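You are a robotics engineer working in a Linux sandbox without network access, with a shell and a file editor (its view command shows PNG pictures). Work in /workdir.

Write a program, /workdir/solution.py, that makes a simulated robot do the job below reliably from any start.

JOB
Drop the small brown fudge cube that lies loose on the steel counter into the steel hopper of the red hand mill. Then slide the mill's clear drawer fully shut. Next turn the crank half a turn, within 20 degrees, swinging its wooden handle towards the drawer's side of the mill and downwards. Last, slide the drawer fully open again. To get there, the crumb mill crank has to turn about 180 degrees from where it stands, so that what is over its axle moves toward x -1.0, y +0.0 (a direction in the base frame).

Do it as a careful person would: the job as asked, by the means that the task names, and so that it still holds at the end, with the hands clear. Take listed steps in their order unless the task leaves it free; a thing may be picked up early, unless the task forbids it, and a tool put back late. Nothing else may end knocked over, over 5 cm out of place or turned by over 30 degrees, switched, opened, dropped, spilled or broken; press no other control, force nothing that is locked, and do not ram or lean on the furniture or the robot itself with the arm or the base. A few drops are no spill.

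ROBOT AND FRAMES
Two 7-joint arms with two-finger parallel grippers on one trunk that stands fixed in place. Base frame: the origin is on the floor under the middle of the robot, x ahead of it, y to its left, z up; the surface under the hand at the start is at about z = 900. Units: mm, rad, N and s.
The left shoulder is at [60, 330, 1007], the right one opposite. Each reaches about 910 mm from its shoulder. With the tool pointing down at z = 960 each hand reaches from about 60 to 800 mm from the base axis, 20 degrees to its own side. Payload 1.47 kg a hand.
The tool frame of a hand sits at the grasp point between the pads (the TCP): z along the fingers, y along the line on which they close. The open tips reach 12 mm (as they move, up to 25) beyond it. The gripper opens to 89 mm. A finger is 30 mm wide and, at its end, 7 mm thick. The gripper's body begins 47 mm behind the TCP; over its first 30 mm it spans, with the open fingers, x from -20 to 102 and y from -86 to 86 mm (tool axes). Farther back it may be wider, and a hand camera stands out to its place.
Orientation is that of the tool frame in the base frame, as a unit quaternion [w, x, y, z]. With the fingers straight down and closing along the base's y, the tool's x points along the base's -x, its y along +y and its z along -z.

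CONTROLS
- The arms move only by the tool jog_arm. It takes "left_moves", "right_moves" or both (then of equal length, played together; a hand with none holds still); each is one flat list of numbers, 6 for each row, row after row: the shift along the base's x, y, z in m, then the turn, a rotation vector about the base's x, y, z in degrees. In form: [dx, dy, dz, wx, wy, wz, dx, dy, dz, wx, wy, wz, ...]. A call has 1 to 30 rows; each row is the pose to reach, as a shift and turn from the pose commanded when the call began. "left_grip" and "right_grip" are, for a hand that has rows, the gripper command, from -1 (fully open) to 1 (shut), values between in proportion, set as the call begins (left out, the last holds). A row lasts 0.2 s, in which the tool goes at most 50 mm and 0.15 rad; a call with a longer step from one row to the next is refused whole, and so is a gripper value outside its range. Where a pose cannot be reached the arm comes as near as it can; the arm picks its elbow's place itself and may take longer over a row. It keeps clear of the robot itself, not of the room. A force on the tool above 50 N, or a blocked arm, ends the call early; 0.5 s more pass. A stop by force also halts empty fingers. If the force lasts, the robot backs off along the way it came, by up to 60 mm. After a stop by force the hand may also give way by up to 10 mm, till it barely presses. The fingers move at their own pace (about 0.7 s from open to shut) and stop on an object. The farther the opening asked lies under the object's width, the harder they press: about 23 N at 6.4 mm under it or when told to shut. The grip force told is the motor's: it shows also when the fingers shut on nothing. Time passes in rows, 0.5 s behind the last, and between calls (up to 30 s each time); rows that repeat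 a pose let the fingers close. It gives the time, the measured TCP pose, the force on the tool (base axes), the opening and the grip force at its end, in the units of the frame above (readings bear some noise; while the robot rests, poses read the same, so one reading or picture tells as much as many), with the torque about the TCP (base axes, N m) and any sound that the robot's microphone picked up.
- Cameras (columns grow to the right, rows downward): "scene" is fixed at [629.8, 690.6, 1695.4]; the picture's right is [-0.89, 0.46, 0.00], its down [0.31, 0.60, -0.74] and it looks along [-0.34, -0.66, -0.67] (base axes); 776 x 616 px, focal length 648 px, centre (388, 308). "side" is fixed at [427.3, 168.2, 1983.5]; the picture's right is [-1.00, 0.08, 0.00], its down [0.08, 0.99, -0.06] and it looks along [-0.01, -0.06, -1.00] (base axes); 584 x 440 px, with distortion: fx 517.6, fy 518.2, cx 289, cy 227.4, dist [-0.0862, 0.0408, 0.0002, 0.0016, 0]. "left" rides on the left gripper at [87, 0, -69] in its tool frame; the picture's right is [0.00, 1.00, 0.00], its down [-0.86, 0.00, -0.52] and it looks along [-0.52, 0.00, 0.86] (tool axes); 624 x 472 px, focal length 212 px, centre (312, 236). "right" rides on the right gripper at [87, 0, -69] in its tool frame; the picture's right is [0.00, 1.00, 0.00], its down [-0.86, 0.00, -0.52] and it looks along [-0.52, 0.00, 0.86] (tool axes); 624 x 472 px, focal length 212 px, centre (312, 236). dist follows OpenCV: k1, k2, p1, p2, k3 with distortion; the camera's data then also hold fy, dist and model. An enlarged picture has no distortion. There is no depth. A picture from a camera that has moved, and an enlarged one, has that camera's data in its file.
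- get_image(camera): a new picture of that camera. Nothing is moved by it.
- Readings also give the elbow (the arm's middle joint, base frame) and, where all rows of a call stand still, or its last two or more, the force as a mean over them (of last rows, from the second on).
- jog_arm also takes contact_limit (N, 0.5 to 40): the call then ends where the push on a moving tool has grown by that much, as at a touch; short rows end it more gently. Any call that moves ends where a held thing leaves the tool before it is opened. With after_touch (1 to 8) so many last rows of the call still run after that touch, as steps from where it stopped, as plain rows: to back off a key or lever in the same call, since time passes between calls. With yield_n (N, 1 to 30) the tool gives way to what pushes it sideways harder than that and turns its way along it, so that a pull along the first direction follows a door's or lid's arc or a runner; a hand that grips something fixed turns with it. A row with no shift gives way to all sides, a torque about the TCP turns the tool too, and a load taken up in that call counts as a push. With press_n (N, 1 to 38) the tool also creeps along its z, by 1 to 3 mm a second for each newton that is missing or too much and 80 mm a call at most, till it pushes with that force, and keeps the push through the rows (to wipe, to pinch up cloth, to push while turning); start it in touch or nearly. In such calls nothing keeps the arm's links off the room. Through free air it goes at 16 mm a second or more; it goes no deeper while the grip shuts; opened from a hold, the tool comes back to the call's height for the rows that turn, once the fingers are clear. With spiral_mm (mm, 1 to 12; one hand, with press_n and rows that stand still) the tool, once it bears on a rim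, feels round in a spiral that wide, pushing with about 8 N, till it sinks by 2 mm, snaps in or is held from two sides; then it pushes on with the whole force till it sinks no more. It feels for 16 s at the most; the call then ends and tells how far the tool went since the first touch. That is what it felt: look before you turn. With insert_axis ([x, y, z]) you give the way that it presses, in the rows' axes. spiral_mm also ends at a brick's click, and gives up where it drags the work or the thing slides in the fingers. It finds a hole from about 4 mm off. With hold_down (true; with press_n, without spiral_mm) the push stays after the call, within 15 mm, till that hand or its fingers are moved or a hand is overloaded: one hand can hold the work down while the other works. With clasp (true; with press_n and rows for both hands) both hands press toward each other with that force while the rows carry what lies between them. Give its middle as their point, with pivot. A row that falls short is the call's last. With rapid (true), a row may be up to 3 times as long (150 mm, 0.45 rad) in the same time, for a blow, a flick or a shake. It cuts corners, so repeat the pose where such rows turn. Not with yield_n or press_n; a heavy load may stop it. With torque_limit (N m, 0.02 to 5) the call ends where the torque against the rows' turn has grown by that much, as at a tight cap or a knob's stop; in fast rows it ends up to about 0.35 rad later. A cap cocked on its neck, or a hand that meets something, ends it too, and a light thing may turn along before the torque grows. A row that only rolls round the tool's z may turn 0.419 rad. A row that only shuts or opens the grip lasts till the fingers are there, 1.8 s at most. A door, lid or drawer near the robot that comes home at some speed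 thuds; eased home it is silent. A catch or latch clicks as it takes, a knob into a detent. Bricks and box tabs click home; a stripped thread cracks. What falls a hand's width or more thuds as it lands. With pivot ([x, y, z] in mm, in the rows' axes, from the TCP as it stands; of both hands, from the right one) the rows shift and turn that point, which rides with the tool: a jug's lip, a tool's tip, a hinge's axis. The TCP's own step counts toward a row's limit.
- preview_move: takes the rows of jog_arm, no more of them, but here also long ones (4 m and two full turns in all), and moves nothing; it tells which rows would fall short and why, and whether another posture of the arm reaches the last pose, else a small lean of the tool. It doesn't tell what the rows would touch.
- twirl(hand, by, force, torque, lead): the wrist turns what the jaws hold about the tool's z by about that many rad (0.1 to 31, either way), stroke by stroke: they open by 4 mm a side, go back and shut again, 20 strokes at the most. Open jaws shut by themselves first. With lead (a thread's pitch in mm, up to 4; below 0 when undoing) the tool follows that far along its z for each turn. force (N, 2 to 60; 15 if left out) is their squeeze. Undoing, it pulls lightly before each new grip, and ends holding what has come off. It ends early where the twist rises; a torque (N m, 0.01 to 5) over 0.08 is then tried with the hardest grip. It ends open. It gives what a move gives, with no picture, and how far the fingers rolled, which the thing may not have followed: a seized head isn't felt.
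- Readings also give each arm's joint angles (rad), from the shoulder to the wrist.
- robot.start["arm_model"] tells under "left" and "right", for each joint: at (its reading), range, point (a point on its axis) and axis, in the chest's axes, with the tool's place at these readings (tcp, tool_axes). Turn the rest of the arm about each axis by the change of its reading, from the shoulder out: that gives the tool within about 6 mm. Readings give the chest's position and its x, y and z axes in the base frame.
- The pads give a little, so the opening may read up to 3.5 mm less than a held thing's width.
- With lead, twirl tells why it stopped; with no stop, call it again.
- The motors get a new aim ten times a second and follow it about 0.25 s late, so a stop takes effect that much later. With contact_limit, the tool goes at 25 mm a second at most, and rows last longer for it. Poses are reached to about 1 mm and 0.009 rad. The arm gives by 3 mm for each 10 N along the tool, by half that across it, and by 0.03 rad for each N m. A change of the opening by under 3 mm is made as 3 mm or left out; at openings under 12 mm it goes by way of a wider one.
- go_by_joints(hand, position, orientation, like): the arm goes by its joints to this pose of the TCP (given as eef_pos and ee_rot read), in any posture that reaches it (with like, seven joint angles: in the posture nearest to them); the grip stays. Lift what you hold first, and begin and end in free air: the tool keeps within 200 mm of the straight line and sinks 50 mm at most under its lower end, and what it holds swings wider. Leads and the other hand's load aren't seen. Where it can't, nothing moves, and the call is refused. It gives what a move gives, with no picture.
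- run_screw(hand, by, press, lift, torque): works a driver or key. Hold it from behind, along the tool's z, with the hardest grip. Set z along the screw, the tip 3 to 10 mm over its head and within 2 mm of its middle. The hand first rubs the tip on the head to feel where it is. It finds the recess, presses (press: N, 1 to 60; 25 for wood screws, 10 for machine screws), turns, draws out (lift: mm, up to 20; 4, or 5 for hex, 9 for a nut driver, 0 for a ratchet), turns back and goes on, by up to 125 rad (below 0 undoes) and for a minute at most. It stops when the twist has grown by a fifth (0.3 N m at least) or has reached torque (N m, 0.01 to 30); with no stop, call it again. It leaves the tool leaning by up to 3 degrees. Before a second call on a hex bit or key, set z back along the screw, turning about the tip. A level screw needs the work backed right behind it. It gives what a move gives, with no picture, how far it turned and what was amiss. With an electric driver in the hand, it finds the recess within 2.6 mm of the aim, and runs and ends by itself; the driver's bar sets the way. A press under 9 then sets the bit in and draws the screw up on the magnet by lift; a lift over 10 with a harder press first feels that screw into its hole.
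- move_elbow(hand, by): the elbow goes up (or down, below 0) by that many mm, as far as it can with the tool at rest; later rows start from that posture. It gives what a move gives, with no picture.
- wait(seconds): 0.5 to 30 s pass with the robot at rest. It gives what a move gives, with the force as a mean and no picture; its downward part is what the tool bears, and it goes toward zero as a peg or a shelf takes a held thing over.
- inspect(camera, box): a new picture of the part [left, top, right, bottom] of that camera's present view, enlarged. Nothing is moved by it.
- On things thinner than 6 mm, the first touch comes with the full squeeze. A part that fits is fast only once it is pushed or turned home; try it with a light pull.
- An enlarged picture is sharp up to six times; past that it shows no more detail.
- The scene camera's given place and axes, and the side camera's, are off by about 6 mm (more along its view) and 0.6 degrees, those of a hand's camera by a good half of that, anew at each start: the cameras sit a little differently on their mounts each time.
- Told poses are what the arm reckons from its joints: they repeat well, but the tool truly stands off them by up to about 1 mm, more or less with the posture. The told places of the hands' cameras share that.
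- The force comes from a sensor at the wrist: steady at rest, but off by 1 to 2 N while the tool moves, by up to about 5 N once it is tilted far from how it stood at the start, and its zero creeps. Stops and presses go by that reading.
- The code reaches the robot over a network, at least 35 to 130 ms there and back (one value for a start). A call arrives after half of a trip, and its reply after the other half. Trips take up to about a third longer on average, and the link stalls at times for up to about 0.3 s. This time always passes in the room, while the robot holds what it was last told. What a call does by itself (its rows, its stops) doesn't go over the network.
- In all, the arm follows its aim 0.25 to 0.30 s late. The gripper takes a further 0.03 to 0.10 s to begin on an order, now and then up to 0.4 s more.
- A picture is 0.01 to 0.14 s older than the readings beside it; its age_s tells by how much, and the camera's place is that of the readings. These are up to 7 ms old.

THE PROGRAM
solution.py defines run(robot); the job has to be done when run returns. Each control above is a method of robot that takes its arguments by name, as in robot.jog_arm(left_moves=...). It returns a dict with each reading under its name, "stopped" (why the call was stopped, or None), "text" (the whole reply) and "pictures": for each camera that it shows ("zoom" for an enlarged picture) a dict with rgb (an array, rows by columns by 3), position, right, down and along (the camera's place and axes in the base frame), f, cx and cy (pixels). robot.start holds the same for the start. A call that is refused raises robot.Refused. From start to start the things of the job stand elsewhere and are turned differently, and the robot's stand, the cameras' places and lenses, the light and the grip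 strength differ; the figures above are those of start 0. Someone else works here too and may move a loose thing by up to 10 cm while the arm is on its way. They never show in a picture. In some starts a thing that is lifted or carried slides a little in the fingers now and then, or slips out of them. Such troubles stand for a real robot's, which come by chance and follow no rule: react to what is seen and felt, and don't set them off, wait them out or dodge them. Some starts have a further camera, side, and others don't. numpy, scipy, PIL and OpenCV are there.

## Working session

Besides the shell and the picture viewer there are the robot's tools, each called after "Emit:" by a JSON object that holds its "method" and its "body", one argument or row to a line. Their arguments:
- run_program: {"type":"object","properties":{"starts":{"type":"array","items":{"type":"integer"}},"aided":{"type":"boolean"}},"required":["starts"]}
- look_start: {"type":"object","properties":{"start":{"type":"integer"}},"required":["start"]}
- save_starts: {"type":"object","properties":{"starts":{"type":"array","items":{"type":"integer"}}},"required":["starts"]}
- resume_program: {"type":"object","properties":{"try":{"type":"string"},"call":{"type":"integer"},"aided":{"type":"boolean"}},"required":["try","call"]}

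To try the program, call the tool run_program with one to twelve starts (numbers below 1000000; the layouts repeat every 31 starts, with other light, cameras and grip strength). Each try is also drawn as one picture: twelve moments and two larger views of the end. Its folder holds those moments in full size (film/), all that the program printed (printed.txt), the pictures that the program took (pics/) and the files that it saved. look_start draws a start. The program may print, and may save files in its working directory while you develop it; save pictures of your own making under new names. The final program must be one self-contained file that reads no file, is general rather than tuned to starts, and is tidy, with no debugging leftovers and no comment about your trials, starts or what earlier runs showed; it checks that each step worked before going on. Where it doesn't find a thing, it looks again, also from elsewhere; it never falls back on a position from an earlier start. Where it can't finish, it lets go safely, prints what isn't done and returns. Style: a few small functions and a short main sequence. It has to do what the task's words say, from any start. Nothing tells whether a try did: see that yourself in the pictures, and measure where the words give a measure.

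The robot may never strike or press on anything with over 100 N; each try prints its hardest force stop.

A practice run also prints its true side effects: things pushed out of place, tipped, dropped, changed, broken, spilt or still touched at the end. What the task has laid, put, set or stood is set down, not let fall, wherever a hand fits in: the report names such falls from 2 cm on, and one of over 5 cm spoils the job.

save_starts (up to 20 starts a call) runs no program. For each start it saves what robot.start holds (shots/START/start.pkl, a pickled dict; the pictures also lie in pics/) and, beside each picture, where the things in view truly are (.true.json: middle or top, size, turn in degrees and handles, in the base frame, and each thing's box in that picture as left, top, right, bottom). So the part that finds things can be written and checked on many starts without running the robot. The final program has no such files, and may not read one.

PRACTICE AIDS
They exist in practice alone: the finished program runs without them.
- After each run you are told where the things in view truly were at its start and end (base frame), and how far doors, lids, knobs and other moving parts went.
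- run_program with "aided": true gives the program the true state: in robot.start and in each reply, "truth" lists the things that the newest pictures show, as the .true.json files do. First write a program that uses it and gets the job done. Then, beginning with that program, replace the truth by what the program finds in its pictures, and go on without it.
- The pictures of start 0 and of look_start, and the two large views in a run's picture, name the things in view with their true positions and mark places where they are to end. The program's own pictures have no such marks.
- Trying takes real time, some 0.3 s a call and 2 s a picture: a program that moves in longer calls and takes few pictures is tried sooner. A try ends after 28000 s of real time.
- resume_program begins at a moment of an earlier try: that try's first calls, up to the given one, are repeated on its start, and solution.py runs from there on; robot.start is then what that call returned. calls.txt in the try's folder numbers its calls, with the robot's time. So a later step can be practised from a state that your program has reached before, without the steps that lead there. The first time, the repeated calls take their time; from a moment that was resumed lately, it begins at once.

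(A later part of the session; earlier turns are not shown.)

Emit:
{"method": "run_program", "body": {
  "starts": [45678,89012,90123,101010,303030,404040,606060,111111,222222,555555,666666,777777]
}}

```text
start 45678: the program ran to its end; ended at 129 s after 59 calls; force stops 0; side effects: none; picture: runs/030_start45678/film.png
truly, at the start (base frame, mm): fudge piece middle [459.0, 238.0, 908.0], turned 80.0 degrees; crumb mill hopper top [580.0, 120.0, 1065.0], turned -90.0 degrees; crumb mill drawer middle [476.0, 120.0, 939.0], slid to 90.0 (shut 0.0, open 90.0); crumb mill crank middle [580.0, 106.0, 1036.0], turned to 0.0 degrees (shut 0.0, open 360.0)
truly, at the end (base frame, mm): fudge piece middle [557.0, 145.0, 1069.0], turned 90.0 degrees; crumb mill hopper top [580.0, 120.0, 1065.0], turned -90.0 degrees; crumb mill drawer middle [476.0, 120.0, 939.0], slid to 90.0 (shut 0.0, open 90.0); crumb mill crank middle [580.0, 106.0, 1024.0], turned to 182.4 degrees (shut 0.0, open 360.0); juice beaker middle [478.0, -250.0, 937.0], turned 180.0 degrees; citrus press lever middle [715.0, -440.0, 1280.0], turned to 80.0 degrees (shut 80.0, open 0.0); induction plate heat dial middle [539.0, 440.0, 937.0], turned to 210.0 degrees (shut 210.0, open 0.0)
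truly, parts that move: crumb mill drawer slides from 0 (shut) to 90 (open) mm: 90 at the start, -0 to 90 on the way, 90 at the end; crumb mill crank turns from 0 (shut) to 360 (open) degrees: 0 at the start, 0 to 182.4 on the way, 182.4 at the end; induction plate heat dial turns from 210 (shut) to 0 (open) degrees: 210 at the start, 210 to 210 on the way, 210 at the end; citrus press lever turns from 80 (shut) to 0 (open) degrees: 80 at the start, 80 to 80 on the way, 80 at the end; sugar cupboard door turns from 0 (shut) to 110 (open) degrees: 0 at the start, 0 to 0 on the way, 0 at the end; whisk drawer slides from 0 (shut) to 595 (open) mm: 0 at the start, 0 to 0 on the way, 0 at the end
Done.

start 89012: the program ran to its end; ended at 166 s after 81 calls; force stops 0; side effects: none; picture: runs/030_start89012/film.png
truly, at the start (base frame, mm): fudge piece middle [693.0, 191.0, 908.0], turned -155.0 degrees; crumb mill hopper top [530.0, 20.0, 1065.0], turned -90.0 degrees; crumb mill drawer middle [426.0, 20.0, 939.0], slid to 90.0 (shut 0.0, open 90.0); crumb mill crank middle [530.0, 6.0, 1036.0], turned to 0.0 degrees (shut 0.0, open 360.0); crumb mill middle [530.0, 20.0, 1017.0], turned -90.0 degrees
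truly, at the end (base frame, mm): fudge piece middle [507.0, 15.0, 1069.0], turned 180.0 degrees; crumb mill hopper top [530.0, 20.0, 1065.0], turned -90.0 degrees; crumb mill drawer middle [426.0, 20.0, 939.0], slid to 89.9 (shut 0.0, open 90.0); crumb mill crank middle [530.0, 6.0, 1024.0], turned to 180.3 degrees (shut 0.0, open 360.0); juice beaker middle [428.0, -350.0, 937.0], turned 180.0 degrees; induction plate heat dial middle [489.0, 340.0, 937.0], turned to 210.0 degrees (shut 210.0, open 0.0); citrus press lever middle [665.0, -540.0, 1280.0], turned to 80.0 degrees (shut 80.0, open 0.0)
truly, parts that move: crumb mill drawer slides from 0 (shut) to 90 (open) mm: 90 at the start, -0 to 90 on the way, 89.9 at the end; crumb mill crank turns from 0 (shut) to 360 (open) degrees: 0 at the start, 0 to 180.3 on the way, 180.3 at the end; induction plate heat dial turns from 210 (shut) to 0 (open) degrees: 210 at the start, 210 to 210 on the way, 210 at the end; citrus press lever turns from 80 (shut) to 0 (open) degrees: 80 at the start, 80 to 80 on the way, 80 at the end; whisk drawer slides from 0 (shut) to 595 (open) mm: 0 at the start, 0 to 0 on the way, 0 at the end
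feed_hopper: the fingers missed the cube
Done.

start 90123: the program ran to its end; ended at 137 s after 59 calls; force stops 0; side effects: none; picture: runs/030_start90123/film.png
truly, at the start (base frame, mm): fudge piece middle [390.0, 505.0, 908.0], turned -137.0 degrees; crumb mill drawer middle [476.0, 120.0, 939.0], slid to 90.0 (shut 0.0, open 90.0); crumb mill crank middle [580.0, 107.0, 1036.0], turned to 0.0 degrees (shut 0.0, open 360.0)
truly, at the end (base frame, mm): fudge piece middle [561.0, 137.0, 1070.0], turned -152.0 degrees; crumb mill hopper top [580.0, 120.0, 1065.0], turned -90.0 degrees; crumb mill drawer middle [476.0, 120.0, 939.0], slid to 90.0 (shut 0.0, open 90.0); crumb mill crank middle [580.0, 107.0, 1024.0], turned to 176.6 degrees (shut 0.0, open 360.0); juice beaker middle [478.0, -250.0, 937.0], turned -180.0 degrees; citrus press lever middle [715.0, -440.0, 1280.0], turned to 80.0 degrees (shut 80.0, open 0.0); induction plate heat dial middle [539.0, 440.0, 937.0], turned to 210.0 degrees (shut 210.0, open 0.0)
truly, parts that move: crumb mill drawer slides from 0 (shut) to 90 (open) mm: 90 at the start, -0 to 90 on the way, 90 at the end; crumb mill crank turns from 0 (shut) to 360 (open) degrees: 0 at the start, 0 to 176.6 on the way, 176.6 at the end; induction plate heat dial turns from 210 (shut) to 0 (open) degrees: 210 at the start, 210 to 210 on the way, 210 at the end; citrus press lever turns from 80 (shut) to 0 (open) degrees: 80 at the start, 80 to 80 on the way, 80 at the end; whisk drawer slides from 0 (shut) to 595 (open) mm: 0 at the start, 0 to 0 on the way, 0 at the end
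Done.

start 101010: the program ran to its end; ended at 131 s after 59 calls; force stops 0; side effects: none; picture: runs/030_start101010/film.png
truly, at the start (base frame, mm): fudge piece middle [584.0, 161.0, 908.0], turned -51.0 degrees; crumb mill hopper top [580.0, 20.0, 1065.0], turned -90.0 degrees; crumb mill drawer middle [476.0, 20.0, 939.0], slid to 90.0 (shut 0.0, open 90.0); crumb mill crank middle [580.0, 7.0, 1036.0], turned to 0.0 degrees (shut 0.0, open 360.0)
truly, at the end (base frame, mm): fudge piece middle [597.0, 36.0, 1073.0], turned 0.0 degrees; crumb mill hopper top [580.0, 20.0, 1065.0], turned -90.0 degrees; crumb mill drawer middle [476.0, 20.0, 939.0], slid to 90.0 (shut 0.0, open 90.0); crumb mill crank middle [580.0, 7.0, 1024.0], turned to 183.6 degrees (shut 0.0, open 360.0); juice beaker middle [478.0, -350.0, 937.0], turned -180.0 degrees; induction plate heat dial middle [539.0, 340.0, 937.0], turned to 210.0 degrees (shut 210.0, open 0.0)
truly, parts that move: crumb mill drawer slides from 0 (shut) to 90 (open) mm: 90 at the start, -0 to 90 on the way, 90 at the end; crumb mill crank turns from 0 (shut) to 360 (open) degrees: 0 at the start, 0 to 183.6 on the way, 183.6 at the end; induction plate heat dial turns from 210 (shut) to 0 (open) degrees: 210 at the start, 210 to 210 on the way, 210 at the end; citrus press lever turns from 80 (shut) to 0 (open) degrees: 80 at the start, 80 to 80 on the way, 80 at the end; whisk drawer slides from 0 (shut) to 595 (open) mm: 0 at the start, 0 to 0 on the way, 0 at the end
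Done.

start 303030: the program ran to its end; ended at 128 s after 59 calls; force stops 0; side effects: none; picture: runs/030_start303030/film.png
truly, at the start (base frame, mm): fudge piece middle [726.0, 283.0, 908.0], turned -24.0 degrees; crumb mill drawer middle [476.0, 120.0, 939.0], slid to 90.0 (shut 0.0, open 90.0); crumb mill crank middle [580.0, 107.0, 1036.0], turned to 0.0 degrees (shut 0.0, open 360.0)
truly, at the end (base frame, mm): fudge piece middle [559.0, 132.0, 1072.0], turned 159.0 degrees; crumb mill hopper top [580.0, 120.0, 1065.0], turned -90.0 degrees; crumb mill drawer middle [477.0, 120.0, 939.0], slid to 89.8 (shut 0.0, open 90.0); crumb mill crank middle [580.0, 107.0, 1024.0], turned to 183.2 degrees (shut 0.0, open 360.0); juice beaker middle [478.0, -250.0, 937.0], turned -180.0 degrees; citrus press lever middle [715.0, -440.0, 1280.0], turned to 80.0 degrees (shut 80.0, open 0.0); induction plate heat dial middle [539.0, 440.0, 937.0], turned to 210.0 degrees (shut 210.0, open 0.0)
truly, parts that move: crumb mill drawer slides from 0 (shut) to 90 (open) mm: 90 at the start, -0 to 90 on the way, 89.8 at the end; crumb mill crank turns from 0 (shut) to 360 (open) degrees: 0 at the start, 0 to 183.2 on the way, 183.2 at the end; induction plate heat dial turns from 210 (shut) to 0 (open) degrees: 210 at the start, 210 to 210 on the way, 210 at the end; citrus press lever turns from 80 (shut) to 0 (open) degrees: 80 at the start, 80 to 80 on the way, 80 at the end; whisk drawer slides from 0 (shut) to 595 (open) mm: 0 at the start, 0 to 0 on the way, 0 at the end
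Done.

start 404040: the program ran to its end; ended at 129 s after 61 calls; force stops 0; side effects: none; picture: runs/030_start404040/film.png
truly, at the start (base frame, mm): fudge piece middle [628.0, 218.0, 908.0], turned -138.0 degrees; crumb mill hopper top [530.0, 70.0, 1065.0], turned -90.0 degrees; crumb mill drawer middle [426.0, 70.0, 939.0], slid to 90.0 (shut 0.0, open 90.0); crumb mill crank middle [530.0, 56.0, 1036.0], turned to 0.0 degrees (shut 0.0, open 360.0); crumb mill middle [530.0, 70.0, 1017.0], turned -90.0 degrees
truly, at the end (base frame, mm): fudge piece middle [507.0, 67.0, 1069.0], turned 180.0 degrees; crumb mill hopper top [530.0, 70.0, 1065.0], turned -90.0 degrees; crumb mill drawer middle [426.0, 70.0, 939.0], slid to 90.0 (shut 0.0, open 90.0); crumb mill crank middle [530.0, 56.0, 1024.0], turned to 181.0 degrees (shut 0.0, open 360.0); juice beaker middle [428.0, -300.0, 937.0], turned 180.0 degrees; citrus press lever middle [665.0, -490.0, 1280.0], turned to 80.0 degrees (shut 80.0, open 0.0); induction plate heat dial middle [489.0, 390.0, 937.0], turned to 210.0 degrees (shut 210.0, open 0.0)
truly, parts that move: crumb mill drawer slides from 0 (shut) to 90 (open) mm: 90 at the start, -0 to 90 on the way, 90 at the end; crumb mill crank turns from 0 (shut) to 360 (open) degrees: 0 at the start, 0 to 181 on the way, 181 at the end; induction plate heat dial turns from 210 (shut) to 0 (open) degrees: 210 at the start, 210 to 210 on the way, 210 at the end; citrus press lever turns from 80 (shut) to 0 (open) degrees: 80 at the start, 80 to 80 on the way, 80 at the end; whisk drawer slides from 0 (shut) to 595 (open) mm: 0 at the start, 0 to 0 on the way, 0 at the end
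Done.

start 606060: the program ran to its end; ended at 134 s after 59 calls; force stops 0; side effects: none; picture: runs/030_start606060/film.png
truly, at the start (base frame, mm): fudge piece middle [495.0, 504.0, 908.0], turned 117.0 degrees; crumb mill hopper top [580.0, 120.0, 1065.0], turned -90.0 degrees; crumb mill drawer middle [476.0, 120.0, 939.0], slid to 90.0 (shut 0.0, open 90.0); crumb mill crank middle [580.0, 106.0, 1036.0], turned to 0.0 degrees (shut 0.0, open 360.0)
truly, at the end (base frame, mm): fudge piece middle [566.0, 118.0, 1070.0], turned 90.0 degrees; crumb mill hopper top [580.0, 120.0, 1065.0], turned -90.0 degrees; crumb mill drawer middle [476.0, 120.0, 939.0], slid to 90.0 (shut 0.0, open 90.0); crumb mill crank middle [580.0, 106.0, 1024.0], turned to 178.3 degrees (shut 0.0, open 360.0); juice beaker middle [478.0, -250.0, 937.0], turned 180.0 degrees; citrus press lever middle [715.0, -440.0, 1280.0], turned to 80.0 degrees (shut 80.0, open 0.0); induction plate heat dial middle [539.0, 440.0, 937.0], turned to 210.0 degrees (shut 210.0, open 0.0)
truly, parts that move: crumb mill drawer slides from 0 (shut) to 90 (open) mm: 90 at the start, -0 to 90 on the way, 90 at the end; crumb mill crank turns from 0 (shut) to 360 (open) degrees: 0 at the start, 0 to 178.3 on the way, 178.3 at the end; induction plate heat dial turns from 210 (shut) to 0 (open) degrees: 210 at the start, 210 to 210 on the way, 210 at the end; citrus press lever turns from 80 (shut) to 0 (open) degrees: 80 at the start, 80 to 80 on the way, 80 at the end; whisk drawer slides from 0 (shut) to 595 (open) mm: 0 at the start, 0 to 0 on the way, 0 at the end
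Done.

start 111111: the program ran to its end; ended at 133 s after 57 calls; force stops 0; side effects: none; picture: runs/030_start111111/film.png
truly, at the start (base frame, mm): fudge piece middle [735.0, -100.0, 908.0], turned 87.0 degrees; crumb mill hopper top [730.0, -230.0, 1065.0], turned -90.0 degrees; crumb mill drawer middle [626.0, -230.0, 939.0], slid to 90.0 (shut 0.0, open 90.0); crumb mill crank middle [730.0, -244.0, 1036.0], turned to 0.0 degrees (shut 0.0, open 360.0)
truly, at the end (base frame, mm): fudge piece middle [716.0, -242.0, 1070.0], turned 90.0 degrees; crumb mill hopper top [730.0, -230.0, 1065.0], turned -90.0 degrees; crumb mill drawer middle [626.0, -230.0, 939.0], slid to 90.0 (shut 0.0, open 90.0); crumb mill crank middle [730.0, -244.0, 1024.0], turned to 179.5 degrees (shut 0.0, open 360.0)
truly, parts that move: crumb mill drawer slides from 0 (shut) to 90 (open) mm: 90 at the start, -0 to 90 on the way, 90 at the end; crumb mill crank turns from 0 (shut) to 360 (open) degrees: 0 at the start, 0 to 179.5 on the way, 179.5 at the end; induction plate heat dial turns from 210 (shut) to 0 (open) degrees: 210 at the start, 210 to 210 on the way, 210 at the end; whisk drawer slides from 0 (shut) to 595 (open) mm: 0 at the start, 0 to 0 on the way, 0 at the end
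Done.

start 222222: the program ran to its end; ended at 152 s after 80 calls; force stops 0; side effects: none; picture: runs/030_start222222/film.png
truly, at the start (base frame, mm): fudge piece middle [503.0, 228.0, 908.0], turned -107.0 degrees; crumb mill hopper top [530.0, 20.0, 1065.0], turned -90.0 degrees; crumb mill drawer middle [426.0, 20.0, 939.0], slid to 90.0 (shut 0.0, open 90.0); crumb mill crank middle [530.0, 6.0, 1036.0], turned to 0.0 degrees (shut 0.0, open 360.0); crumb mill middle [530.0, 20.0, 1017.0], turned -90.0 degrees
truly, at the end (base frame, mm): fudge piece middle [553.0, 7.0, 1069.0], turned 0.0 degrees; crumb mill hopper top [530.0, 20.0, 1065.0], turned -90.0 degrees; crumb mill drawer middle [427.0, 20.0, 939.0], slid to 89.8 (shut 0.0, open 90.0); crumb mill crank middle [531.0, 6.0, 1024.0], turned to 186.7 degrees (shut 0.0, open 360.0); juice beaker middle [428.0, -350.0, 937.0], turned 180.0 degrees; induction plate heat dial middle [489.0, 340.0, 937.0], turned to 210.0 degrees (shut 210.0, open 0.0); citrus press lever middle [665.0, -540.0, 1280.0], turned to 80.0 degrees (shut 80.0, open 0.0)
truly, parts that move: crumb mill drawer slides from 0 (shut) to 90 (open) mm: 90 at the start, -0 to 90 on the way, 89.8 at the end; crumb mill crank turns from 0 (shut) to 360 (open) degrees: 0 at the start, 0 to 186.7 on the way, 186.7 at the end; induction plate heat dial turns from 210 (shut) to 0 (open) degrees: 210 at the start, 210 to 210 on the way, 210 at the end; citrus press lever turns from 80 (shut) to 0 (open) degrees: 80 at the start, 80 to 80 on the way, 80 at the end; sugar cupboard door turns from 0 (shut) to 110 (open) degrees: 0 at the start, 0 to 0 on the way, 0 at the end; whisk drawer slides from 0 (shut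) to 595 (open) mm: 0 at the start, 0 to 0 on the way, 0 at the end
feed_hopper: the left arm was stopped on its way
Done.

start 555555: the program ran to its end; ended at 128 s after 59 calls; force stops 0; side effects: none; picture: runs/030_start555555/film.png
truly, at the start (base frame, mm): fudge piece middle [492.0, 460.0, 908.0], turned 126.0 degrees; crumb mill drawer middle [476.0, 120.0, 939.0], slid to 90.0 (shut 0.0, open 90.0); crumb mill crank middle [580.0, 106.0, 1036.0], turned to 0.0 degrees (shut 0.0, open 360.0)
truly, at the end (base frame, mm): fudge piece middle [600.0, 116.0, 1073.0], turned 136.0 degrees; crumb mill hopper top [580.0, 120.0, 1065.0], turned -90.0 degrees; crumb mill drawer middle [476.0, 120.0, 939.0], slid to 90.0 (shut 0.0, open 90.0); crumb mill crank middle [580.0, 106.0, 1024.0], turned to 179.9 degrees (shut 0.0, open 360.0); juice beaker middle [478.0, -250.0, 937.0], turned 180.0 degrees; citrus press lever middle [715.0, -440.0, 1280.0], turned to 80.0 degrees (shut 80.0, open 0.0); induction plate heat dial middle [539.0, 440.0, 937.0], turned to 210.0 degrees (shut 210.0, open 0.0)
truly, parts that move: crumb mill drawer slides from 0 (shut) to 90 (open) mm: 90 at the start, -0 to 90 on the way, 90 at the end; crumb mill crank turns from 0 (shut) to 360 (open) degrees: 0 at the start, 0 to 179.9 on the way, 179.9 at the end; induction plate heat dial turns from 210 (shut) to 0 (open) degrees: 210 at the start, 210 to 210 on the way, 210 at the end; citrus press lever turns from 80 (shut) to 0 (open) degrees: 80 at the start, 80 to 80 on the way, 80 at the end; whisk drawer slides from 0 (shut) to 595 (open) mm: 0 at the start, 0 to 0 on the way, 0 at the end
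Done.

start 666666: the program ran to its end; ended at 134 s after 60 calls; force stops 0; side effects: none; picture: runs/030_start666666/film.png
truly, at the start (base frame, mm): fudge piece middle [693.0, 191.0, 908.0], turned -155.0 degrees; crumb mill drawer middle [426.0, 20.0, 939.0], slid to 90.0 (shut 0.0, open 90.0); crumb mill crank middle [530.0, 6.0, 1036.0], turned to 0.0 degrees (shut 0.0, open 360.0); crumb mill middle [530.0, 20.0, 1017.0], turned -90.0 degrees
truly, at the end (base frame, mm): fudge piece middle [505.0, 17.0, 1071.0], turned -179.0 degrees; crumb mill hopper top [530.0, 20.0, 1065.0], turned -90.0 degrees; crumb mill drawer middle [426.0, 20.0, 939.0], slid to 90.0 (shut 0.0, open 90.0); crumb mill crank middle [530.0, 6.0, 1024.0], turned to 180.2 degrees (shut 0.0, open 360.0); juice beaker middle [428.0, -350.0, 937.0], turned 180.0 degrees; induction plate heat dial middle [489.0, 340.0, 937.0], turned to 210.0 degrees (shut 210.0, open 0.0); citrus press lever middle [665.0, -540.0, 1280.0], turned to 80.0 degrees (shut 80.0, open 0.0)
truly, parts that move: crumb mill drawer slides from 0 (shut) to 90 (open) mm: 90 at the start, -0 to 90 on the way, 90 at the end; crumb mill crank turns from 0 (shut) to 360 (open) degrees: 0 at the start, 0 to 180.2 on the way, 180.2 at the end; induction plate heat dial turns from 210 (shut) to 0 (open) degrees: 210 at the start, 210 to 210 on the way, 210 at the end; citrus press lever turns from 80 (shut) to 0 (open) degrees: 80 at the start, 80 to 80 on the way, 80 at the end; whisk drawer slides from 0 (shut) to 595 (open) mm: 0 at the start, 0 to 0 on the way, 0 at the end
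Done.

start 777777: the program ran to its end; ended at 164 s after 81 calls; force stops 0; side effects: none; picture: runs/030_start777777/film.png
truly, at the start (base frame, mm): fudge piece middle [539.0, 178.0, 908.0], turned -16.0 degrees; crumb mill hopper top [530.0, 20.0, 1065.0], turned -90.0 degrees; crumb mill drawer middle [426.0, 20.0, 939.0], slid to 90.0 (shut 0.0, open 90.0); crumb mill crank middle [530.0, 6.0, 1036.0], turned to 0.0 degrees (shut 0.0, open 360.0); crumb mill middle [530.0, 20.0, 1017.0], turned -90.0 degrees
truly, at the end (base frame, mm): fudge piece middle [551.0, 39.0, 1070.0], turned -104.0 degrees; crumb mill hopper top [530.0, 20.0, 1065.0], turned -90.0 degrees; crumb mill drawer middle [426.0, 20.0, 939.0], slid to 90.0 (shut 0.0, open 90.0); crumb mill crank middle [530.0, 6.0, 1024.0], turned to 176.0 degrees (shut 0.0, open 360.0); juice beaker middle [428.0, -350.0, 937.0], turned 180.0 degrees; induction plate heat dial middle [489.0, 340.0, 937.0], turned to 210.0 degrees (shut 210.0, open 0.0); citrus press lever middle [665.0, -540.0, 1280.0], turned to 80.0 degrees (shut 80.0, open 0.0)
truly, parts that move: crumb mill drawer slides from 0 (shut) to 90 (open) mm: 90 at the start, -0 to 90 on the way, 90 at the end; crumb mill crank turns from 0 (shut) to 360 (open) degrees: 0 at the start, 0 to 176 on the way, 176 at the end; induction plate heat dial turns from 210 (shut) to 0 (open) degrees: 210 at the start, 210 to 210 on the way, 210 at the end; citrus press lever turns from 80 (shut) to 0 (open) degrees: 80 at the start, 80 to 80 on the way, 80 at the end; whisk drawer slides from 0 (shut) to 595 (open) mm: 0 at the start, 0 to 0 on the way, 0 at the end
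feed_hopper: the fingers missed the cube
Done.
```

Emit:
{"method": "run_program", "body": {
  "starts": [21,22,23,24,25,26,27,28,29,30]
}}

```text
start 21: the program ran to its end; ended at 207 s after 109 calls; force stops 0; side effects: none; picture: runs/031_start21/film.png
truly, at the start (base frame, mm): fudge piece middle [460.0, 318.0, 908.0], turned 93.0 degrees; crumb mill hopper top [530.0, 20.0, 1065.0], turned -90.0 degrees; crumb mill drawer middle [426.0, 20.0, 939.0], slid to 90.0 (shut 0.0, open 90.0); crumb mill crank middle [530.0, 6.0, 1036.0], turned to 0.0 degrees (shut 0.0, open 360.0); crumb mill middle [530.0, 20.0, 1017.0], turned -90.0 degrees
truly, at the end (base frame, mm): fudge piece middle [511.0, 8.0, 1070.0], turned 131.0 degrees; crumb mill hopper top [530.0, 20.0, 1065.0], turned -90.0 degrees; crumb mill drawer middle [426.0, 20.0, 939.0], slid to 90.0 (shut 0.0, open 90.0); crumb mill crank middle [530.0, 6.0, 1024.0], turned to 184.2 degrees (shut 0.0, open 360.0); juice beaker middle [428.0, -350.0, 937.0], turned 180.0 degrees; induction plate heat dial middle [489.0, 340.0, 937.0], turned to 210.0 degrees (shut 210.0, open 0.0); citrus press lever middle [665.0, -540.0, 1280.0], turned to 80.0 degrees (shut 80.0, open 0.0)
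truly, parts that move: crumb mill drawer slides from 0 (shut) to 90 (open) mm: 90 at the start, -0 to 90 on the way, 90 at the end; crumb mill crank turns from 0 (shut) to 360 (open) degrees: 0 at the start, 0 to 184.2 on the way, 184.2 at the end; induction plate heat dial turns from 210 (shut) to 0 (open) degrees: 210 at the start, 210 to 210 on the way, 210 at the end; citrus press lever turns from 80 (shut) to 0 (open) degrees: 80 at the start, 80 to 80 on the way, 80 at the end; sugar cupboard door turns from 0 (shut) to 110 (open) degrees: 0 at the start, 0 to 0 on the way, 0 at the end; whisk drawer slides from 0 (shut) to 595 (open) mm: 0 at the start, 0 to 0 on the way, 0 at the end
feed_hopper: the left arm was stopped on its way
feed_hopper: the left arm was stopped on its way
feed_hopper: the cube could not be taken where it lay, and was drawn aside
Done.

start 22: the program ran to its end; ended at 221 s after 119 calls; force stops 0; side effects: none; picture: runs/031_start22/film.png
truly, at the start (base frame, mm): fudge piece middle [689.0, 152.0, 908.0], turned -129.0 degrees; crumb mill hopper top [580.0, 120.0, 1065.0], turned -90.0 degrees; crumb mill drawer middle [476.0, 120.0, 939.0], slid to 90.0 (shut 0.0, open 90.0); crumb mill crank middle [580.0, 107.0, 1036.0], turned to 0.0 degrees (shut 0.0, open 360.0)
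truly, at the end (base frame, mm): fudge piece middle [689.0, 152.0, 908.0], turned -129.0 degrees; crumb mill hopper top [580.0, 120.0, 1065.0], turned -90.0 degrees; crumb mill drawer middle [476.0, 120.0, 939.0], slid to 90.0 (shut 0.0, open 90.0); crumb mill crank middle [580.0, 107.0, 1036.0], turned to 0.0 degrees (shut 0.0, open 360.0); juice beaker middle [478.0, -250.0, 937.0], turned -180.0 degrees; citrus press lever middle [715.0, -440.0, 1280.0], turned to 80.0 degrees (shut 80.0, open 0.0); induction plate heat dial middle [539.0, 440.0, 937.0], turned to 210.0 degrees (shut 210.0, open 0.0)
truly, parts that move: crumb mill drawer slides from 0 (shut) to 90 (open) mm: 90 at the start, 90 to 90 on the way, 90 at the end; crumb mill crank turns from 0 (shut) to 360 (open) degrees: 0 at the start, 0 to 0 on the way, 0 at the end; induction plate heat dial turns from 210 (shut) to 0 (open) degrees: 210 at the start, 210 to 210 on the way, 210 at the end; citrus press lever turns from 80 (shut) to 0 (open) degrees: 80 at the start, 80 to 80 on the way, 80 at the end
feed_hopper: the cube is out of reach
feed_hopper: the cube is out of reach
feed_hopper: the cube is out of reach
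feed_hopper: the cube is out of reach
feed_hopper: the cube is out of reach
feed_hopper: the cube is out of reach
feed_hopper: the cube is out of reach
feed_hopper: the cube is out of reach
feed_hopper: the cube is out of reach
feed_hopper: the cube is out of reach
feed_hopper: the cube is out of reach
feed_hopper: the cube is out of reach
Not done: feed_hopper, shut_drawer, turn_crank, open_drawer

start 23: the program ran to its end; ended at 174 s after 81 calls; force stops 0; side effects: none; picture: runs/031_start23/film.png
truly, at the start (base frame, mm): fudge piece middle [355.0, 119.0, 908.0], turned 24.0 degrees; crumb mill hopper top [480.0, 20.0, 1065.0], turned -90.0 degrees; crumb mill drawer middle [376.0, 20.0, 939.0], slid to 90.0 (shut 0.0, open 90.0); crumb mill crank middle [480.0, 6.0, 1036.0], turned to 0.0 degrees (shut 0.0, open 360.0); crumb mill middle [480.0, 20.0, 1017.0], turned -90.0 degrees
truly, at the end (base frame, mm): fudge piece middle [466.0, 22.0, 1070.0], turned 0.0 degrees; crumb mill hopper top [480.0, 20.0, 1065.0], turned -90.0 degrees; crumb mill drawer middle [376.0, 20.0, 939.0], slid to 90.0 (shut 0.0, open 90.0); crumb mill crank middle [480.0, 6.0, 1024.0], turned to 178.1 degrees (shut 0.0, open 360.0); juice beaker middle [378.0, -350.0, 937.0], turned 180.0 degrees; citrus press lever middle [615.0, -540.0, 1280.0], turned to 80.0 degrees (shut 80.0, open 0.0); induction plate heat dial middle [439.0, 340.0, 937.0], turned to 210.0 degrees (shut 210.0, open 0.0)
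truly, parts that move: crumb mill drawer slides from 0 (shut) to 90 (open) mm: 90 at the start, -0 to 90 on the way, 90 at the end; crumb mill crank turns from 0 (shut) to 360 (open) degrees: 0 at the start, 0 to 178.1 on the way, 178.1 at the end; induction plate heat dial turns from 210 (shut) to 0 (open) degrees: 210 at the start, 210 to 210 on the way, 210 at the end; citrus press lever turns from 80 (shut) to 0 (open) degrees: 80 at the start, 80 to 80 on the way, 80 at the end; sugar cupboard door turns from 0 (shut) to 110 (open) degrees: 0 at the start, 0 to 0 on the way, 0 at the end; whisk drawer slides from 0 (shut) to 595 (open) mm: 0 at the start, 0 to 0 on the way, 0 at the end
feed_hopper: the fingers missed the cube
Done.

start 24: the program ran to its end; ended at 133 s after 59 calls; force stops 0; side effects: none; picture: runs/031_start24/film.png
truly, at the start (base frame, mm): fudge piece middle [336.0, 206.0, 908.0], turned 97.0 degrees; crumb mill hopper top [530.0, 70.0, 1065.0], turned -90.0 degrees; crumb mill drawer middle [426.0, 70.0, 939.0], slid to 90.0 (shut 0.0, open 90.0); crumb mill crank middle [530.0, 56.0, 1036.0], turned to 0.0 degrees (shut 0.0, open 360.0); crumb mill middle [530.0, 70.0, 1017.0], turned -90.0 degrees
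truly, at the end (base frame, mm): fudge piece middle [543.0, 62.0, 1070.0], turned 134.0 degrees; crumb mill hopper top [530.0, 70.0, 1065.0], turned -90.0 degrees; crumb mill drawer middle [426.0, 70.0, 939.0], slid to 90.0 (shut 0.0, open 90.0); crumb mill crank middle [530.0, 56.0, 1024.0], turned to 175.8 degrees (shut 0.0, open 360.0); juice beaker middle [428.0, -300.0, 937.0], turned 180.0 degrees; citrus press lever middle [665.0, -490.0, 1280.0], turned to 80.0 degrees (shut 80.0, open 0.0); induction plate heat dial middle [489.0, 390.0, 937.0], turned to 210.0 degrees (shut 210.0, open 0.0)
truly, parts that move: crumb mill drawer slides from 0 (shut) to 90 (open) mm: 90 at the start, -0 to 90 on the way, 90 at the end; crumb mill crank turns from 0 (shut) to 360 (open) degrees: 0 at the start, 0 to 175.8 on the way, 175.8 at the end; induction plate heat dial turns from 210 (shut) to 0 (open) degrees: 210 at the start, 210 to 210 on the way, 210 at the end; citrus press lever turns from 80 (shut) to 0 (open) degrees: 80 at the start, 80 to 80 on the way, 80 at the end; sugar cupboard door turns from 0 (shut) to 110 (open) degrees: 0 at the start, 0 to 0 on the way, 0 at the end; whisk drawer slides from 0 (shut) to 595 (open) mm: 0 at the start, 0 to 0 on the way, 0 at the end
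Done.

start 25: the program ran to its end; ended at 127 s after 59 calls; force stops 0; side effects: none; picture: runs/031_start25/film.png
truly, at the start (base frame, mm): fudge piece middle [669.0, 226.0, 908.0], turned -97.0 degrees; crumb mill drawer middle [426.0, 70.0, 939.0], slid to 90.0 (shut 0.0, open 90.0); crumb mill crank middle [530.0, 56.0, 1036.0], turned to 0.0 degrees (shut 0.0, open 360.0); crumb mill middle [530.0, 70.0, 1017.0], turned -90.0 degrees
truly, at the end (base frame, mm): fudge piece middle [511.0, 70.0, 1070.0], turned -127.0 degrees; crumb mill hopper top [530.0, 70.0, 1065.0], turned -90.0 degrees; crumb mill drawer middle [426.0, 70.0, 939.0], slid to 90.0 (shut 0.0, open 90.0); crumb mill crank middle [530.0, 56.0, 1024.0], turned to 182.3 degrees (shut 0.0, open 360.0); juice beaker middle [428.0, -300.0, 937.0], turned 180.0 degrees; citrus press lever middle [665.0, -490.0, 1280.0], turned to 80.0 degrees (shut 80.0, open 0.0); induction plate heat dial middle [489.0, 390.0, 937.0], turned to 210.0 degrees (shut 210.0, open 0.0)
truly, parts that move: crumb mill drawer slides from 0 (shut) to 90 (open) mm: 90 at the start, -0 to 90 on the way, 90 at the end; crumb mill crank turns from 0 (shut) to 360 (open) degrees: 0 at the start, 0 to 182.3 on the way, 182.3 at the end; induction plate heat dial turns from 210 (shut) to 0 (open) degrees: 210 at the start, 210 to 210 on the way, 210 at the end; citrus press lever turns from 80 (shut) to 0 (open) degrees: 80 at the start, 80 to 80 on the way, 80 at the end; whisk drawer slides from 0 (shut) to 595 (open) mm: 0 at the start, 0 to 0 on the way, 0 at the end
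Done.

start 26: the program ran to its end; ended at 129 s after 59 calls; force stops 0; side effects: none; picture: runs/031_start26/film.png
truly, at the start (base frame, mm): fudge piece middle [623.0, 277.0, 908.0], turned 133.0 degrees; crumb mill drawer middle [426.0, 70.0, 939.0], slid to 90.0 (shut 0.0, open 90.0); crumb mill crank middle [530.0, 56.0, 1036.0], turned to 0.0 degrees (shut 0.0, open 360.0); crumb mill middle [530.0, 70.0, 1017.0], turned -90.0 degrees
truly, at the end (base frame, mm): fudge piece middle [516.0, 60.0, 1070.0], turned 90.0 degrees; crumb mill hopper top [530.0, 70.0, 1065.0], turned -90.0 degrees; crumb mill drawer middle [426.0, 70.0, 939.0], slid to 90.0 (shut 0.0, open 90.0); crumb mill crank middle [530.0, 56.0, 1024.0], turned to 176.7 degrees (shut 0.0, open 360.0); juice beaker middle [428.0, -300.0, 937.0], turned 180.0 degrees; citrus press lever middle [665.0, -490.0, 1280.0], turned to 80.0 degrees (shut 80.0, open 0.0); induction plate heat dial middle [489.0, 390.0, 937.0], turned to 210.0 degrees (shut 210.0, open 0.0)
truly, parts that move: crumb mill drawer slides from 0 (shut) to 90 (open) mm: 90 at the start, -0 to 90 on the way, 90 at the end; crumb mill crank turns from 0 (shut) to 360 (open) degrees: 0 at the start, 0 to 176.7 on the way, 176.7 at the end; induction plate heat dial turns from 210 (shut) to 0 (open) degrees: 210 at the start, 210 to 210 on the way, 210 at the end; citrus press lever turns from 80 (shut) to 0 (open) degrees: 80 at the start, 80 to 80 on the way, 80 at the end; whisk drawer slides from 0 (shut) to 595 (open) mm: 0 at the start, 0 to 0 on the way, 0 at the end
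Done.

start 27: the program ran to its end; ended at 126 s after 59 calls; force stops 0; side effects: none; picture: runs/031_start27/film.png
truly, at the start (base frame, mm): fudge piece middle [482.0, 426.0, 908.0], turned 113.0 degrees; crumb mill drawer middle [476.0, 70.0, 939.0], slid to 90.0 (shut 0.0, open 90.0); crumb mill crank middle [580.0, 56.0, 1036.0], turned to 0.0 degrees (shut 0.0, open 360.0)
truly, at the end (base frame, mm): fudge piece middle [566.0, 57.0, 1070.0], turned 90.0 degrees; crumb mill hopper top [580.0, 70.0, 1065.0], turned -90.0 degrees; crumb mill drawer middle [476.0, 70.0, 939.0], slid to 90.0 (shut 0.0, open 90.0); crumb mill crank middle [580.0, 56.0, 1024.0], turned to 178.6 degrees (shut 0.0, open 360.0); juice beaker middle [478.0, -300.0, 937.0], turned 180.0 degrees; induction plate heat dial middle [539.0, 390.0, 937.0], turned to 210.0 degrees (shut 210.0, open 0.0); citrus press lever middle [715.0, -490.0, 1280.0], turned to 80.0 degrees (shut 80.0, open 0.0)
truly, parts that move: crumb mill drawer slides from 0 (shut) to 90 (open) mm: 90 at the start, -0 to 90 on the way, 90 at the end; crumb mill crank turns from 0 (shut) to 360 (open) degrees: 0 at the start, 0 to 178.6 on the way, 178.6 at the end; induction plate heat dial turns from 210 (shut) to 0 (open) degrees: 210 at the start, 210 to 210 on the way, 210 at the end; citrus press lever turns from 80 (shut) to 0 (open) degrees: 80 at the start, 80 to 80 on the way, 80 at the end; whisk drawer slides from 0 (shut) to 595 (open) mm: 0 at the start, 0 to 0 on the way, 0 at the end
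Done.

start 28: the program ran to its end; ended at 125 s after 59 calls; force stops 0; side effects: none; picture: runs/031_start28/film.png
truly, at the start (base frame, mm): fudge piece middle [426.0, 306.0, 908.0], turned 86.0 degrees; crumb mill hopper top [530.0, 70.0, 1065.0], turned -90.0 degrees; crumb mill drawer middle [426.0, 70.0, 939.0], slid to 90.0 (shut 0.0, open 90.0); crumb mill crank middle [530.0, 57.0, 1036.0], turned to 0.0 degrees (shut 0.0, open 360.0); crumb mill middle [530.0, 70.0, 1017.0], turned -90.0 degrees
truly, at the end (base frame, mm): fudge piece middle [518.0, 67.0, 1073.0], turned 52.0 degrees; crumb mill hopper top [530.0, 70.0, 1065.0], turned -90.0 degrees; crumb mill drawer middle [426.0, 70.0, 939.0], slid to 90.0 (shut 0.0, open 90.0); crumb mill crank middle [530.0, 57.0, 1024.0], turned to 180.2 degrees (shut 0.0, open 360.0); juice beaker middle [428.0, -300.0, 937.0], turned -180.0 degrees; citrus press lever middle [665.0, -490.0, 1280.0], turned to 80.0 degrees (shut 80.0, open 0.0); induction plate heat dial middle [489.0, 390.0, 937.0], turned to 210.0 degrees (shut 210.0, open 0.0)
truly, parts that move: crumb mill drawer slides from 0 (shut) to 90 (open) mm: 90 at the start, -0 to 90 on the way, 90 at the end; crumb mill crank turns from 0 (shut) to 360 (open) degrees: 0 at the start, 0 to 180.2 on the way, 180.2 at the end; induction plate heat dial turns from 210 (shut) to 0 (open) degrees: 210 at the start, 210 to 210 on the way, 210 at the end; citrus press lever turns from 80 (shut) to 0 (open) degrees: 80 at the start, 80 to 80 on the way, 80 at the end; sugar cupboard door turns from 0 (shut) to 110 (open) degrees: 0 at the start, 0 to 0 on the way, 0 at the end; whisk drawer slides from 0 (shut) to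 595 (open) mm: 0 at the start, 0 to 0 on the way, 0 at the end
Done.

start 29: the program ran to its end; ended at 130 s after 59 calls; force stops 0; side effects: none; picture: runs/031_start29/film.png
truly, at the start (base frame, mm): fudge piece middle [348.0, 185.0, 908.0], turned 102.0 degrees; crumb mill hopper top [480.0, 20.0, 1065.0], turned -90.0 degrees; crumb mill drawer middle [376.0, 20.0, 939.0], slid to 90.0 (shut 0.0, open 90.0); crumb mill crank middle [480.0, 6.0, 1036.0], turned to 0.0 degrees (shut 0.0, open 360.0); crumb mill middle [480.0, 20.0, 1017.0], turned -90.0 degrees
truly, at the end (base frame, mm): fudge piece middle [457.0, 16.0, 1069.0], turned 90.0 degrees; crumb mill hopper top [480.0, 20.0, 1065.0], turned -90.0 degrees; crumb mill drawer middle [376.0, 20.0, 939.0], slid to 89.9 (shut 0.0, open 90.0); crumb mill crank middle [480.0, 6.0, 1024.0], turned to 181.6 degrees (shut 0.0, open 360.0); juice beaker middle [378.0, -350.0, 937.0], turned 180.0 degrees; citrus press lever middle [615.0, -540.0, 1280.0], turned to 80.0 degrees (shut 80.0, open 0.0); induction plate heat dial middle [439.0, 340.0, 937.0], turned to 210.0 degrees (shut 210.0, open 0.0)
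truly, parts that move: crumb mill drawer slides from 0 (shut) to 90 (open) mm: 90 at the start, -0 to 90 on the way, 89.9 at the end; crumb mill crank turns from 0 (shut) to 360 (open) degrees: 0 at the start, 0 to 181.6 on the way, 181.6 at the end; induction plate heat dial turns from 210 (shut) to 0 (open) degrees: 210 at the start, 210 to 210 on the way, 210 at the end; citrus press lever turns from 80 (shut) to 0 (open) degrees: 80 at the start, 80 to 80 on the way, 80 at the end; sugar cupboard door turns from 0 (shut) to 110 (open) degrees: 0 at the start, 0 to 0 on the way, 0 at the end; whisk drawer slides from 0 (shut) to 595 (open) mm: 0 at the start, 0 to 0 on the way, 0 at the end
Done.

start 30: the program ran to its end; ended at 165 s after 75 calls; force stops 0; side effects: none; picture: runs/031_start30/film.png
truly, at the start (base frame, mm): fudge piece middle [406.0, 145.0, 908.0], turned 107.0 degrees; crumb mill hopper top [580.0, 70.0, 1065.0], turned -90.0 degrees; crumb mill drawer middle [476.0, 70.0, 939.0], slid to 90.0 (shut 0.0, open 90.0); crumb mill crank middle [580.0, 56.0, 1036.0], turned to 0.0 degrees (shut 0.0, open 360.0)
truly, at the end (base frame, mm): fudge piece middle [567.0, 78.0, 1070.0], turned 90.0 degrees; crumb mill hopper top [580.0, 70.0, 1065.0], turned -90.0 degrees; crumb mill drawer middle [476.0, 70.0, 939.0], slid to 90.0 (shut 0.0, open 90.0); crumb mill crank middle [580.0, 56.0, 1024.0], turned to 181.9 degrees (shut 0.0, open 360.0); juice beaker middle [478.0, -300.0, 937.0], turned 180.0 degrees; induction plate heat dial middle [539.0, 390.0, 937.0], turned to 210.0 degrees (shut 210.0, open 0.0); citrus press lever middle [715.0, -490.0, 1280.0], turned to 80.0 degrees (shut 80.0, open 0.0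)
truly, parts that move: crumb mill drawer slides from 0 (shut) to 90 (open) mm: 90 at the start, -0 to 90 on the way, 90 at the end; crumb mill crank turns from 0 (shut) to 360 (open) degrees: 0 at the start, 0 to 181.9 on the way, 181.9 at the end; induction plate heat dial turns from 210 (shut) to 0 (open) degrees: 210 at the start, 210 to 210 on the way, 210 at the end; citrus press lever turns from 80 (shut) to 0 (open) degrees: 80 at the start, 80 to 80 on the way, 80 at the end; sugar cupboard door turns from 0 (shut) to 110 (open) degrees: 0 at the start, 0 to 0 on the way, 0 at the end; whisk drawer slides from 0 (shut) to 595 (open) mm: 0 at the start, 0 to 0 on the way, 0 at the end
feed_hopper: the cube could not be taken where it lay, and was drawn aside
Done.
```

View /workdir/runs/031_start22/film.png

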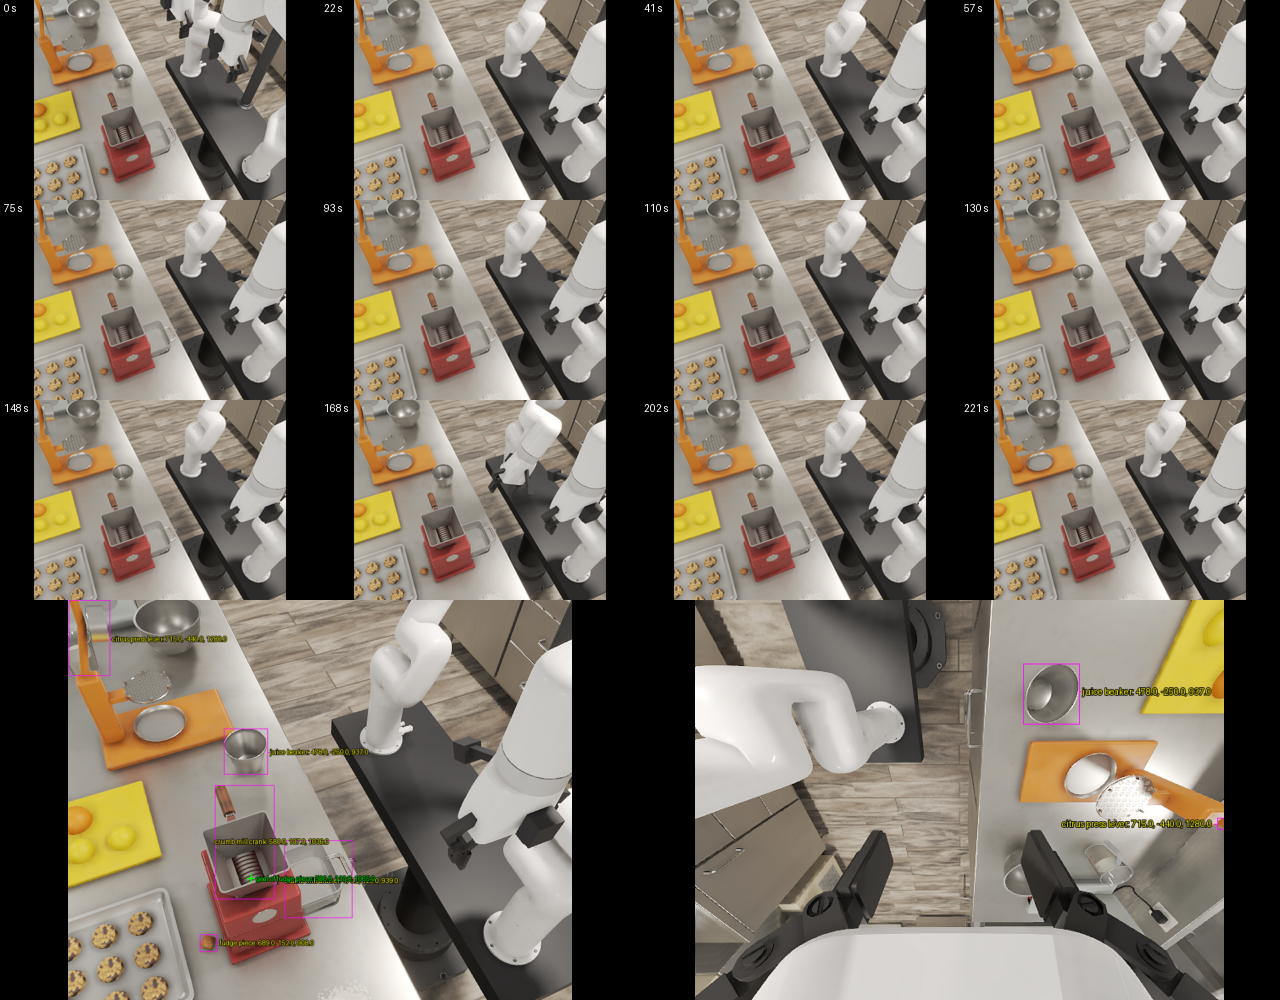

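```bash
cd /workdir && cp solution.py final_v20.py && cp main.py main_v20.py && ls runs/031_start22 runs/031_start22/pics | head -60 && head -20 runs/031_start22/calls.txt | cut -c1-200 && cat t8.py sim.py t13.py
```

```text
runs/031_start22:
calls.txt
film
film.png
pics
printed.txt
solution.py

runs/031_start22/pics:
000_left.json
000_left.png
000_right.json
000_right.png
000_scene.json
000_scene.png
000_side.json
000_side.png
005_zoom.json
005_zoom.png
010_zoom.json
010_zoom.png
014_zoom.json
014_zoom.png
015_scene.json
015_scene.png
016_left.json
016_left.png
017_right.json
017_right.png
022_zoom.json
022_zoom.png
026_zoom.json
026_zoom.png
027_scene.json
027_scene.png
028_left.json
028_left.png
029_right.json
029_right.png
034_zoom.json
034_zoom.png
038_zoom.json
038_zoom.png
039_scene.json
039_scene.png
040_left.json
040_left.png
041_right.json
041_right.png
046_zoom.json
046_zoom.png
050_zoom.json
050_zoom.png
051_scene.json
051_scene.png
052_left.json
052_left.png
053_right.json
053_right.png
058_zoom.json
1 2.0 s go_by_joints
2 3.7 s go_by_joints
3 6.8 s jog_arm
4 6.9 s inspect
5 8.2 s jog_arm
6 10.0 s go_by_joints
7 12.8 s jog_arm
8 12.9 s inspect
9 22.0 s go_by_joints
10 25.1 s jog_arm
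11 25.2 s inspect
12 25.3 s get_image
13 25.4 s get_image
14 25.5 s get_image
15 26.8 s jog_arm
16 28.8 s go_by_joints
17 32.5 s jog_arm
18 32.5 s inspect
19 41.1 s go_by_joints
20 44.1 s jog_arm
from data import *; import sys
run=sys.argv[1]; ids=sys.argv[2:]
ims=[cv2.imread(glob.glob(f'{run}/pics/{int(i):03d}_*.png')[0]) for i in ids]
ims=[cv2.resize(i,(624,472)) for i in ims]
while len(ims)%3: ims.append(np.zeros_like(ims[0]))
cv2.imwrite('v/a.png',np.vstack([np.hstack(ims[k:k+3]) for k in range(0,len(ims),3)]))
from data import *; import main as m, io, contextlib
np.set_printoptions(precision=2,suppress=True,linewidth=160)
class Fake:
    def __init__(s,start): s.start=start
def arms(start):
    with contextlib.redirect_stdout(io.StringIO()):
        A=[m.Arm(Fake(start),n) for n in('left','right')]
    for a in A: home(a)
    return A
def home(a):
    a.joints=a.solve(a.home,np.array([0.02,-.45,0,1.44,0,2.15,-1.56])); a.pose=a.aim=a.home
def follow(a,route):
    for p in m.steps_along([a.pose,*route],30): a.joints=a.solve(p,a.joints)
    a.pose=a.aim=route[-1]
def why(a,route,mill,boxes=m.WHOLE_MILL):
    j=a.joints
    for p in m.steps_along([a.pose,*route],30):
        j0=j; j=a.solve(p,j)
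        if j is None: return ('ik',p.p.round(),j0)
        pts=a.linkage(j)[1]
        g1=m.gap_to(mill,boxes,m.balls_at(p,m.HAND)); g2=m.gap_to(mill,boxes,np.c_[np.linspace(pts[3],pts[5],6),np.full(6,55)])
        if min(g1,g2)<4: return ('gap',p.p.round(),round(g1),round(g2))
from t12 import *
rng=np.random.default_rng(int(sys.argv[1])); jobs=[]
if sys.argv[2]=='near':
    for k in range(40):
        M=np.array([rng.choice([480,530,580,630]),rng.choice([-80,20,70,120]),900.])
        rel=[rng.uniform(-100,100),rng.uniform(94,120),8] if k%2 else [rng.uniform(-190,-90),rng.uniform(76,100),8]
        jobs.append((M,M+rel,rng.uniform(0,90)))
elif sys.argv[2]=='tight':
    for k in range(40):
        M=np.array([rng.choice([480,530,580,630]),rng.choice([-80,20,70,120]),900.]) if k%5 else np.array([730,-230,900.])
        rel=[[rng.uniform(-85,85),rng.uniform(92,100),8],[rng.uniform(-190,-93),rng.uniform(72,85),8],[rng.uniform(-105,-92),rng.uniform(72,90),8],[rng.uniform(92,110),rng.uniform(20,95),8]][k%4]
        jobs.append((M,M+rel,rng.uniform(0,90)))
elif sys.argv[2]=='seven':
    for k in range(40):
        M=np.array([730,-230,900.]); a=rng.uniform(-0.3,np.pi+0.3); d=rng.uniform(50,100)
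        jobs.append((M,M+[5+d*np.cos(a),130+d*np.sin(a),8],rng.uniform(0,90)))
else:
    for k in range(40):
        M=np.array([rng.choice([630,680,730]),rng.choice([-230,-180,-130,-80,-30,20,120,170]),900.])
        jobs.append((M,M+[rng.uniform(-190,100),rng.uniform(120,250),8],rng.uniform(0,90)))
with Pool(2) as p:
    for r in p.starmap(plan,jobs): print(r)
```

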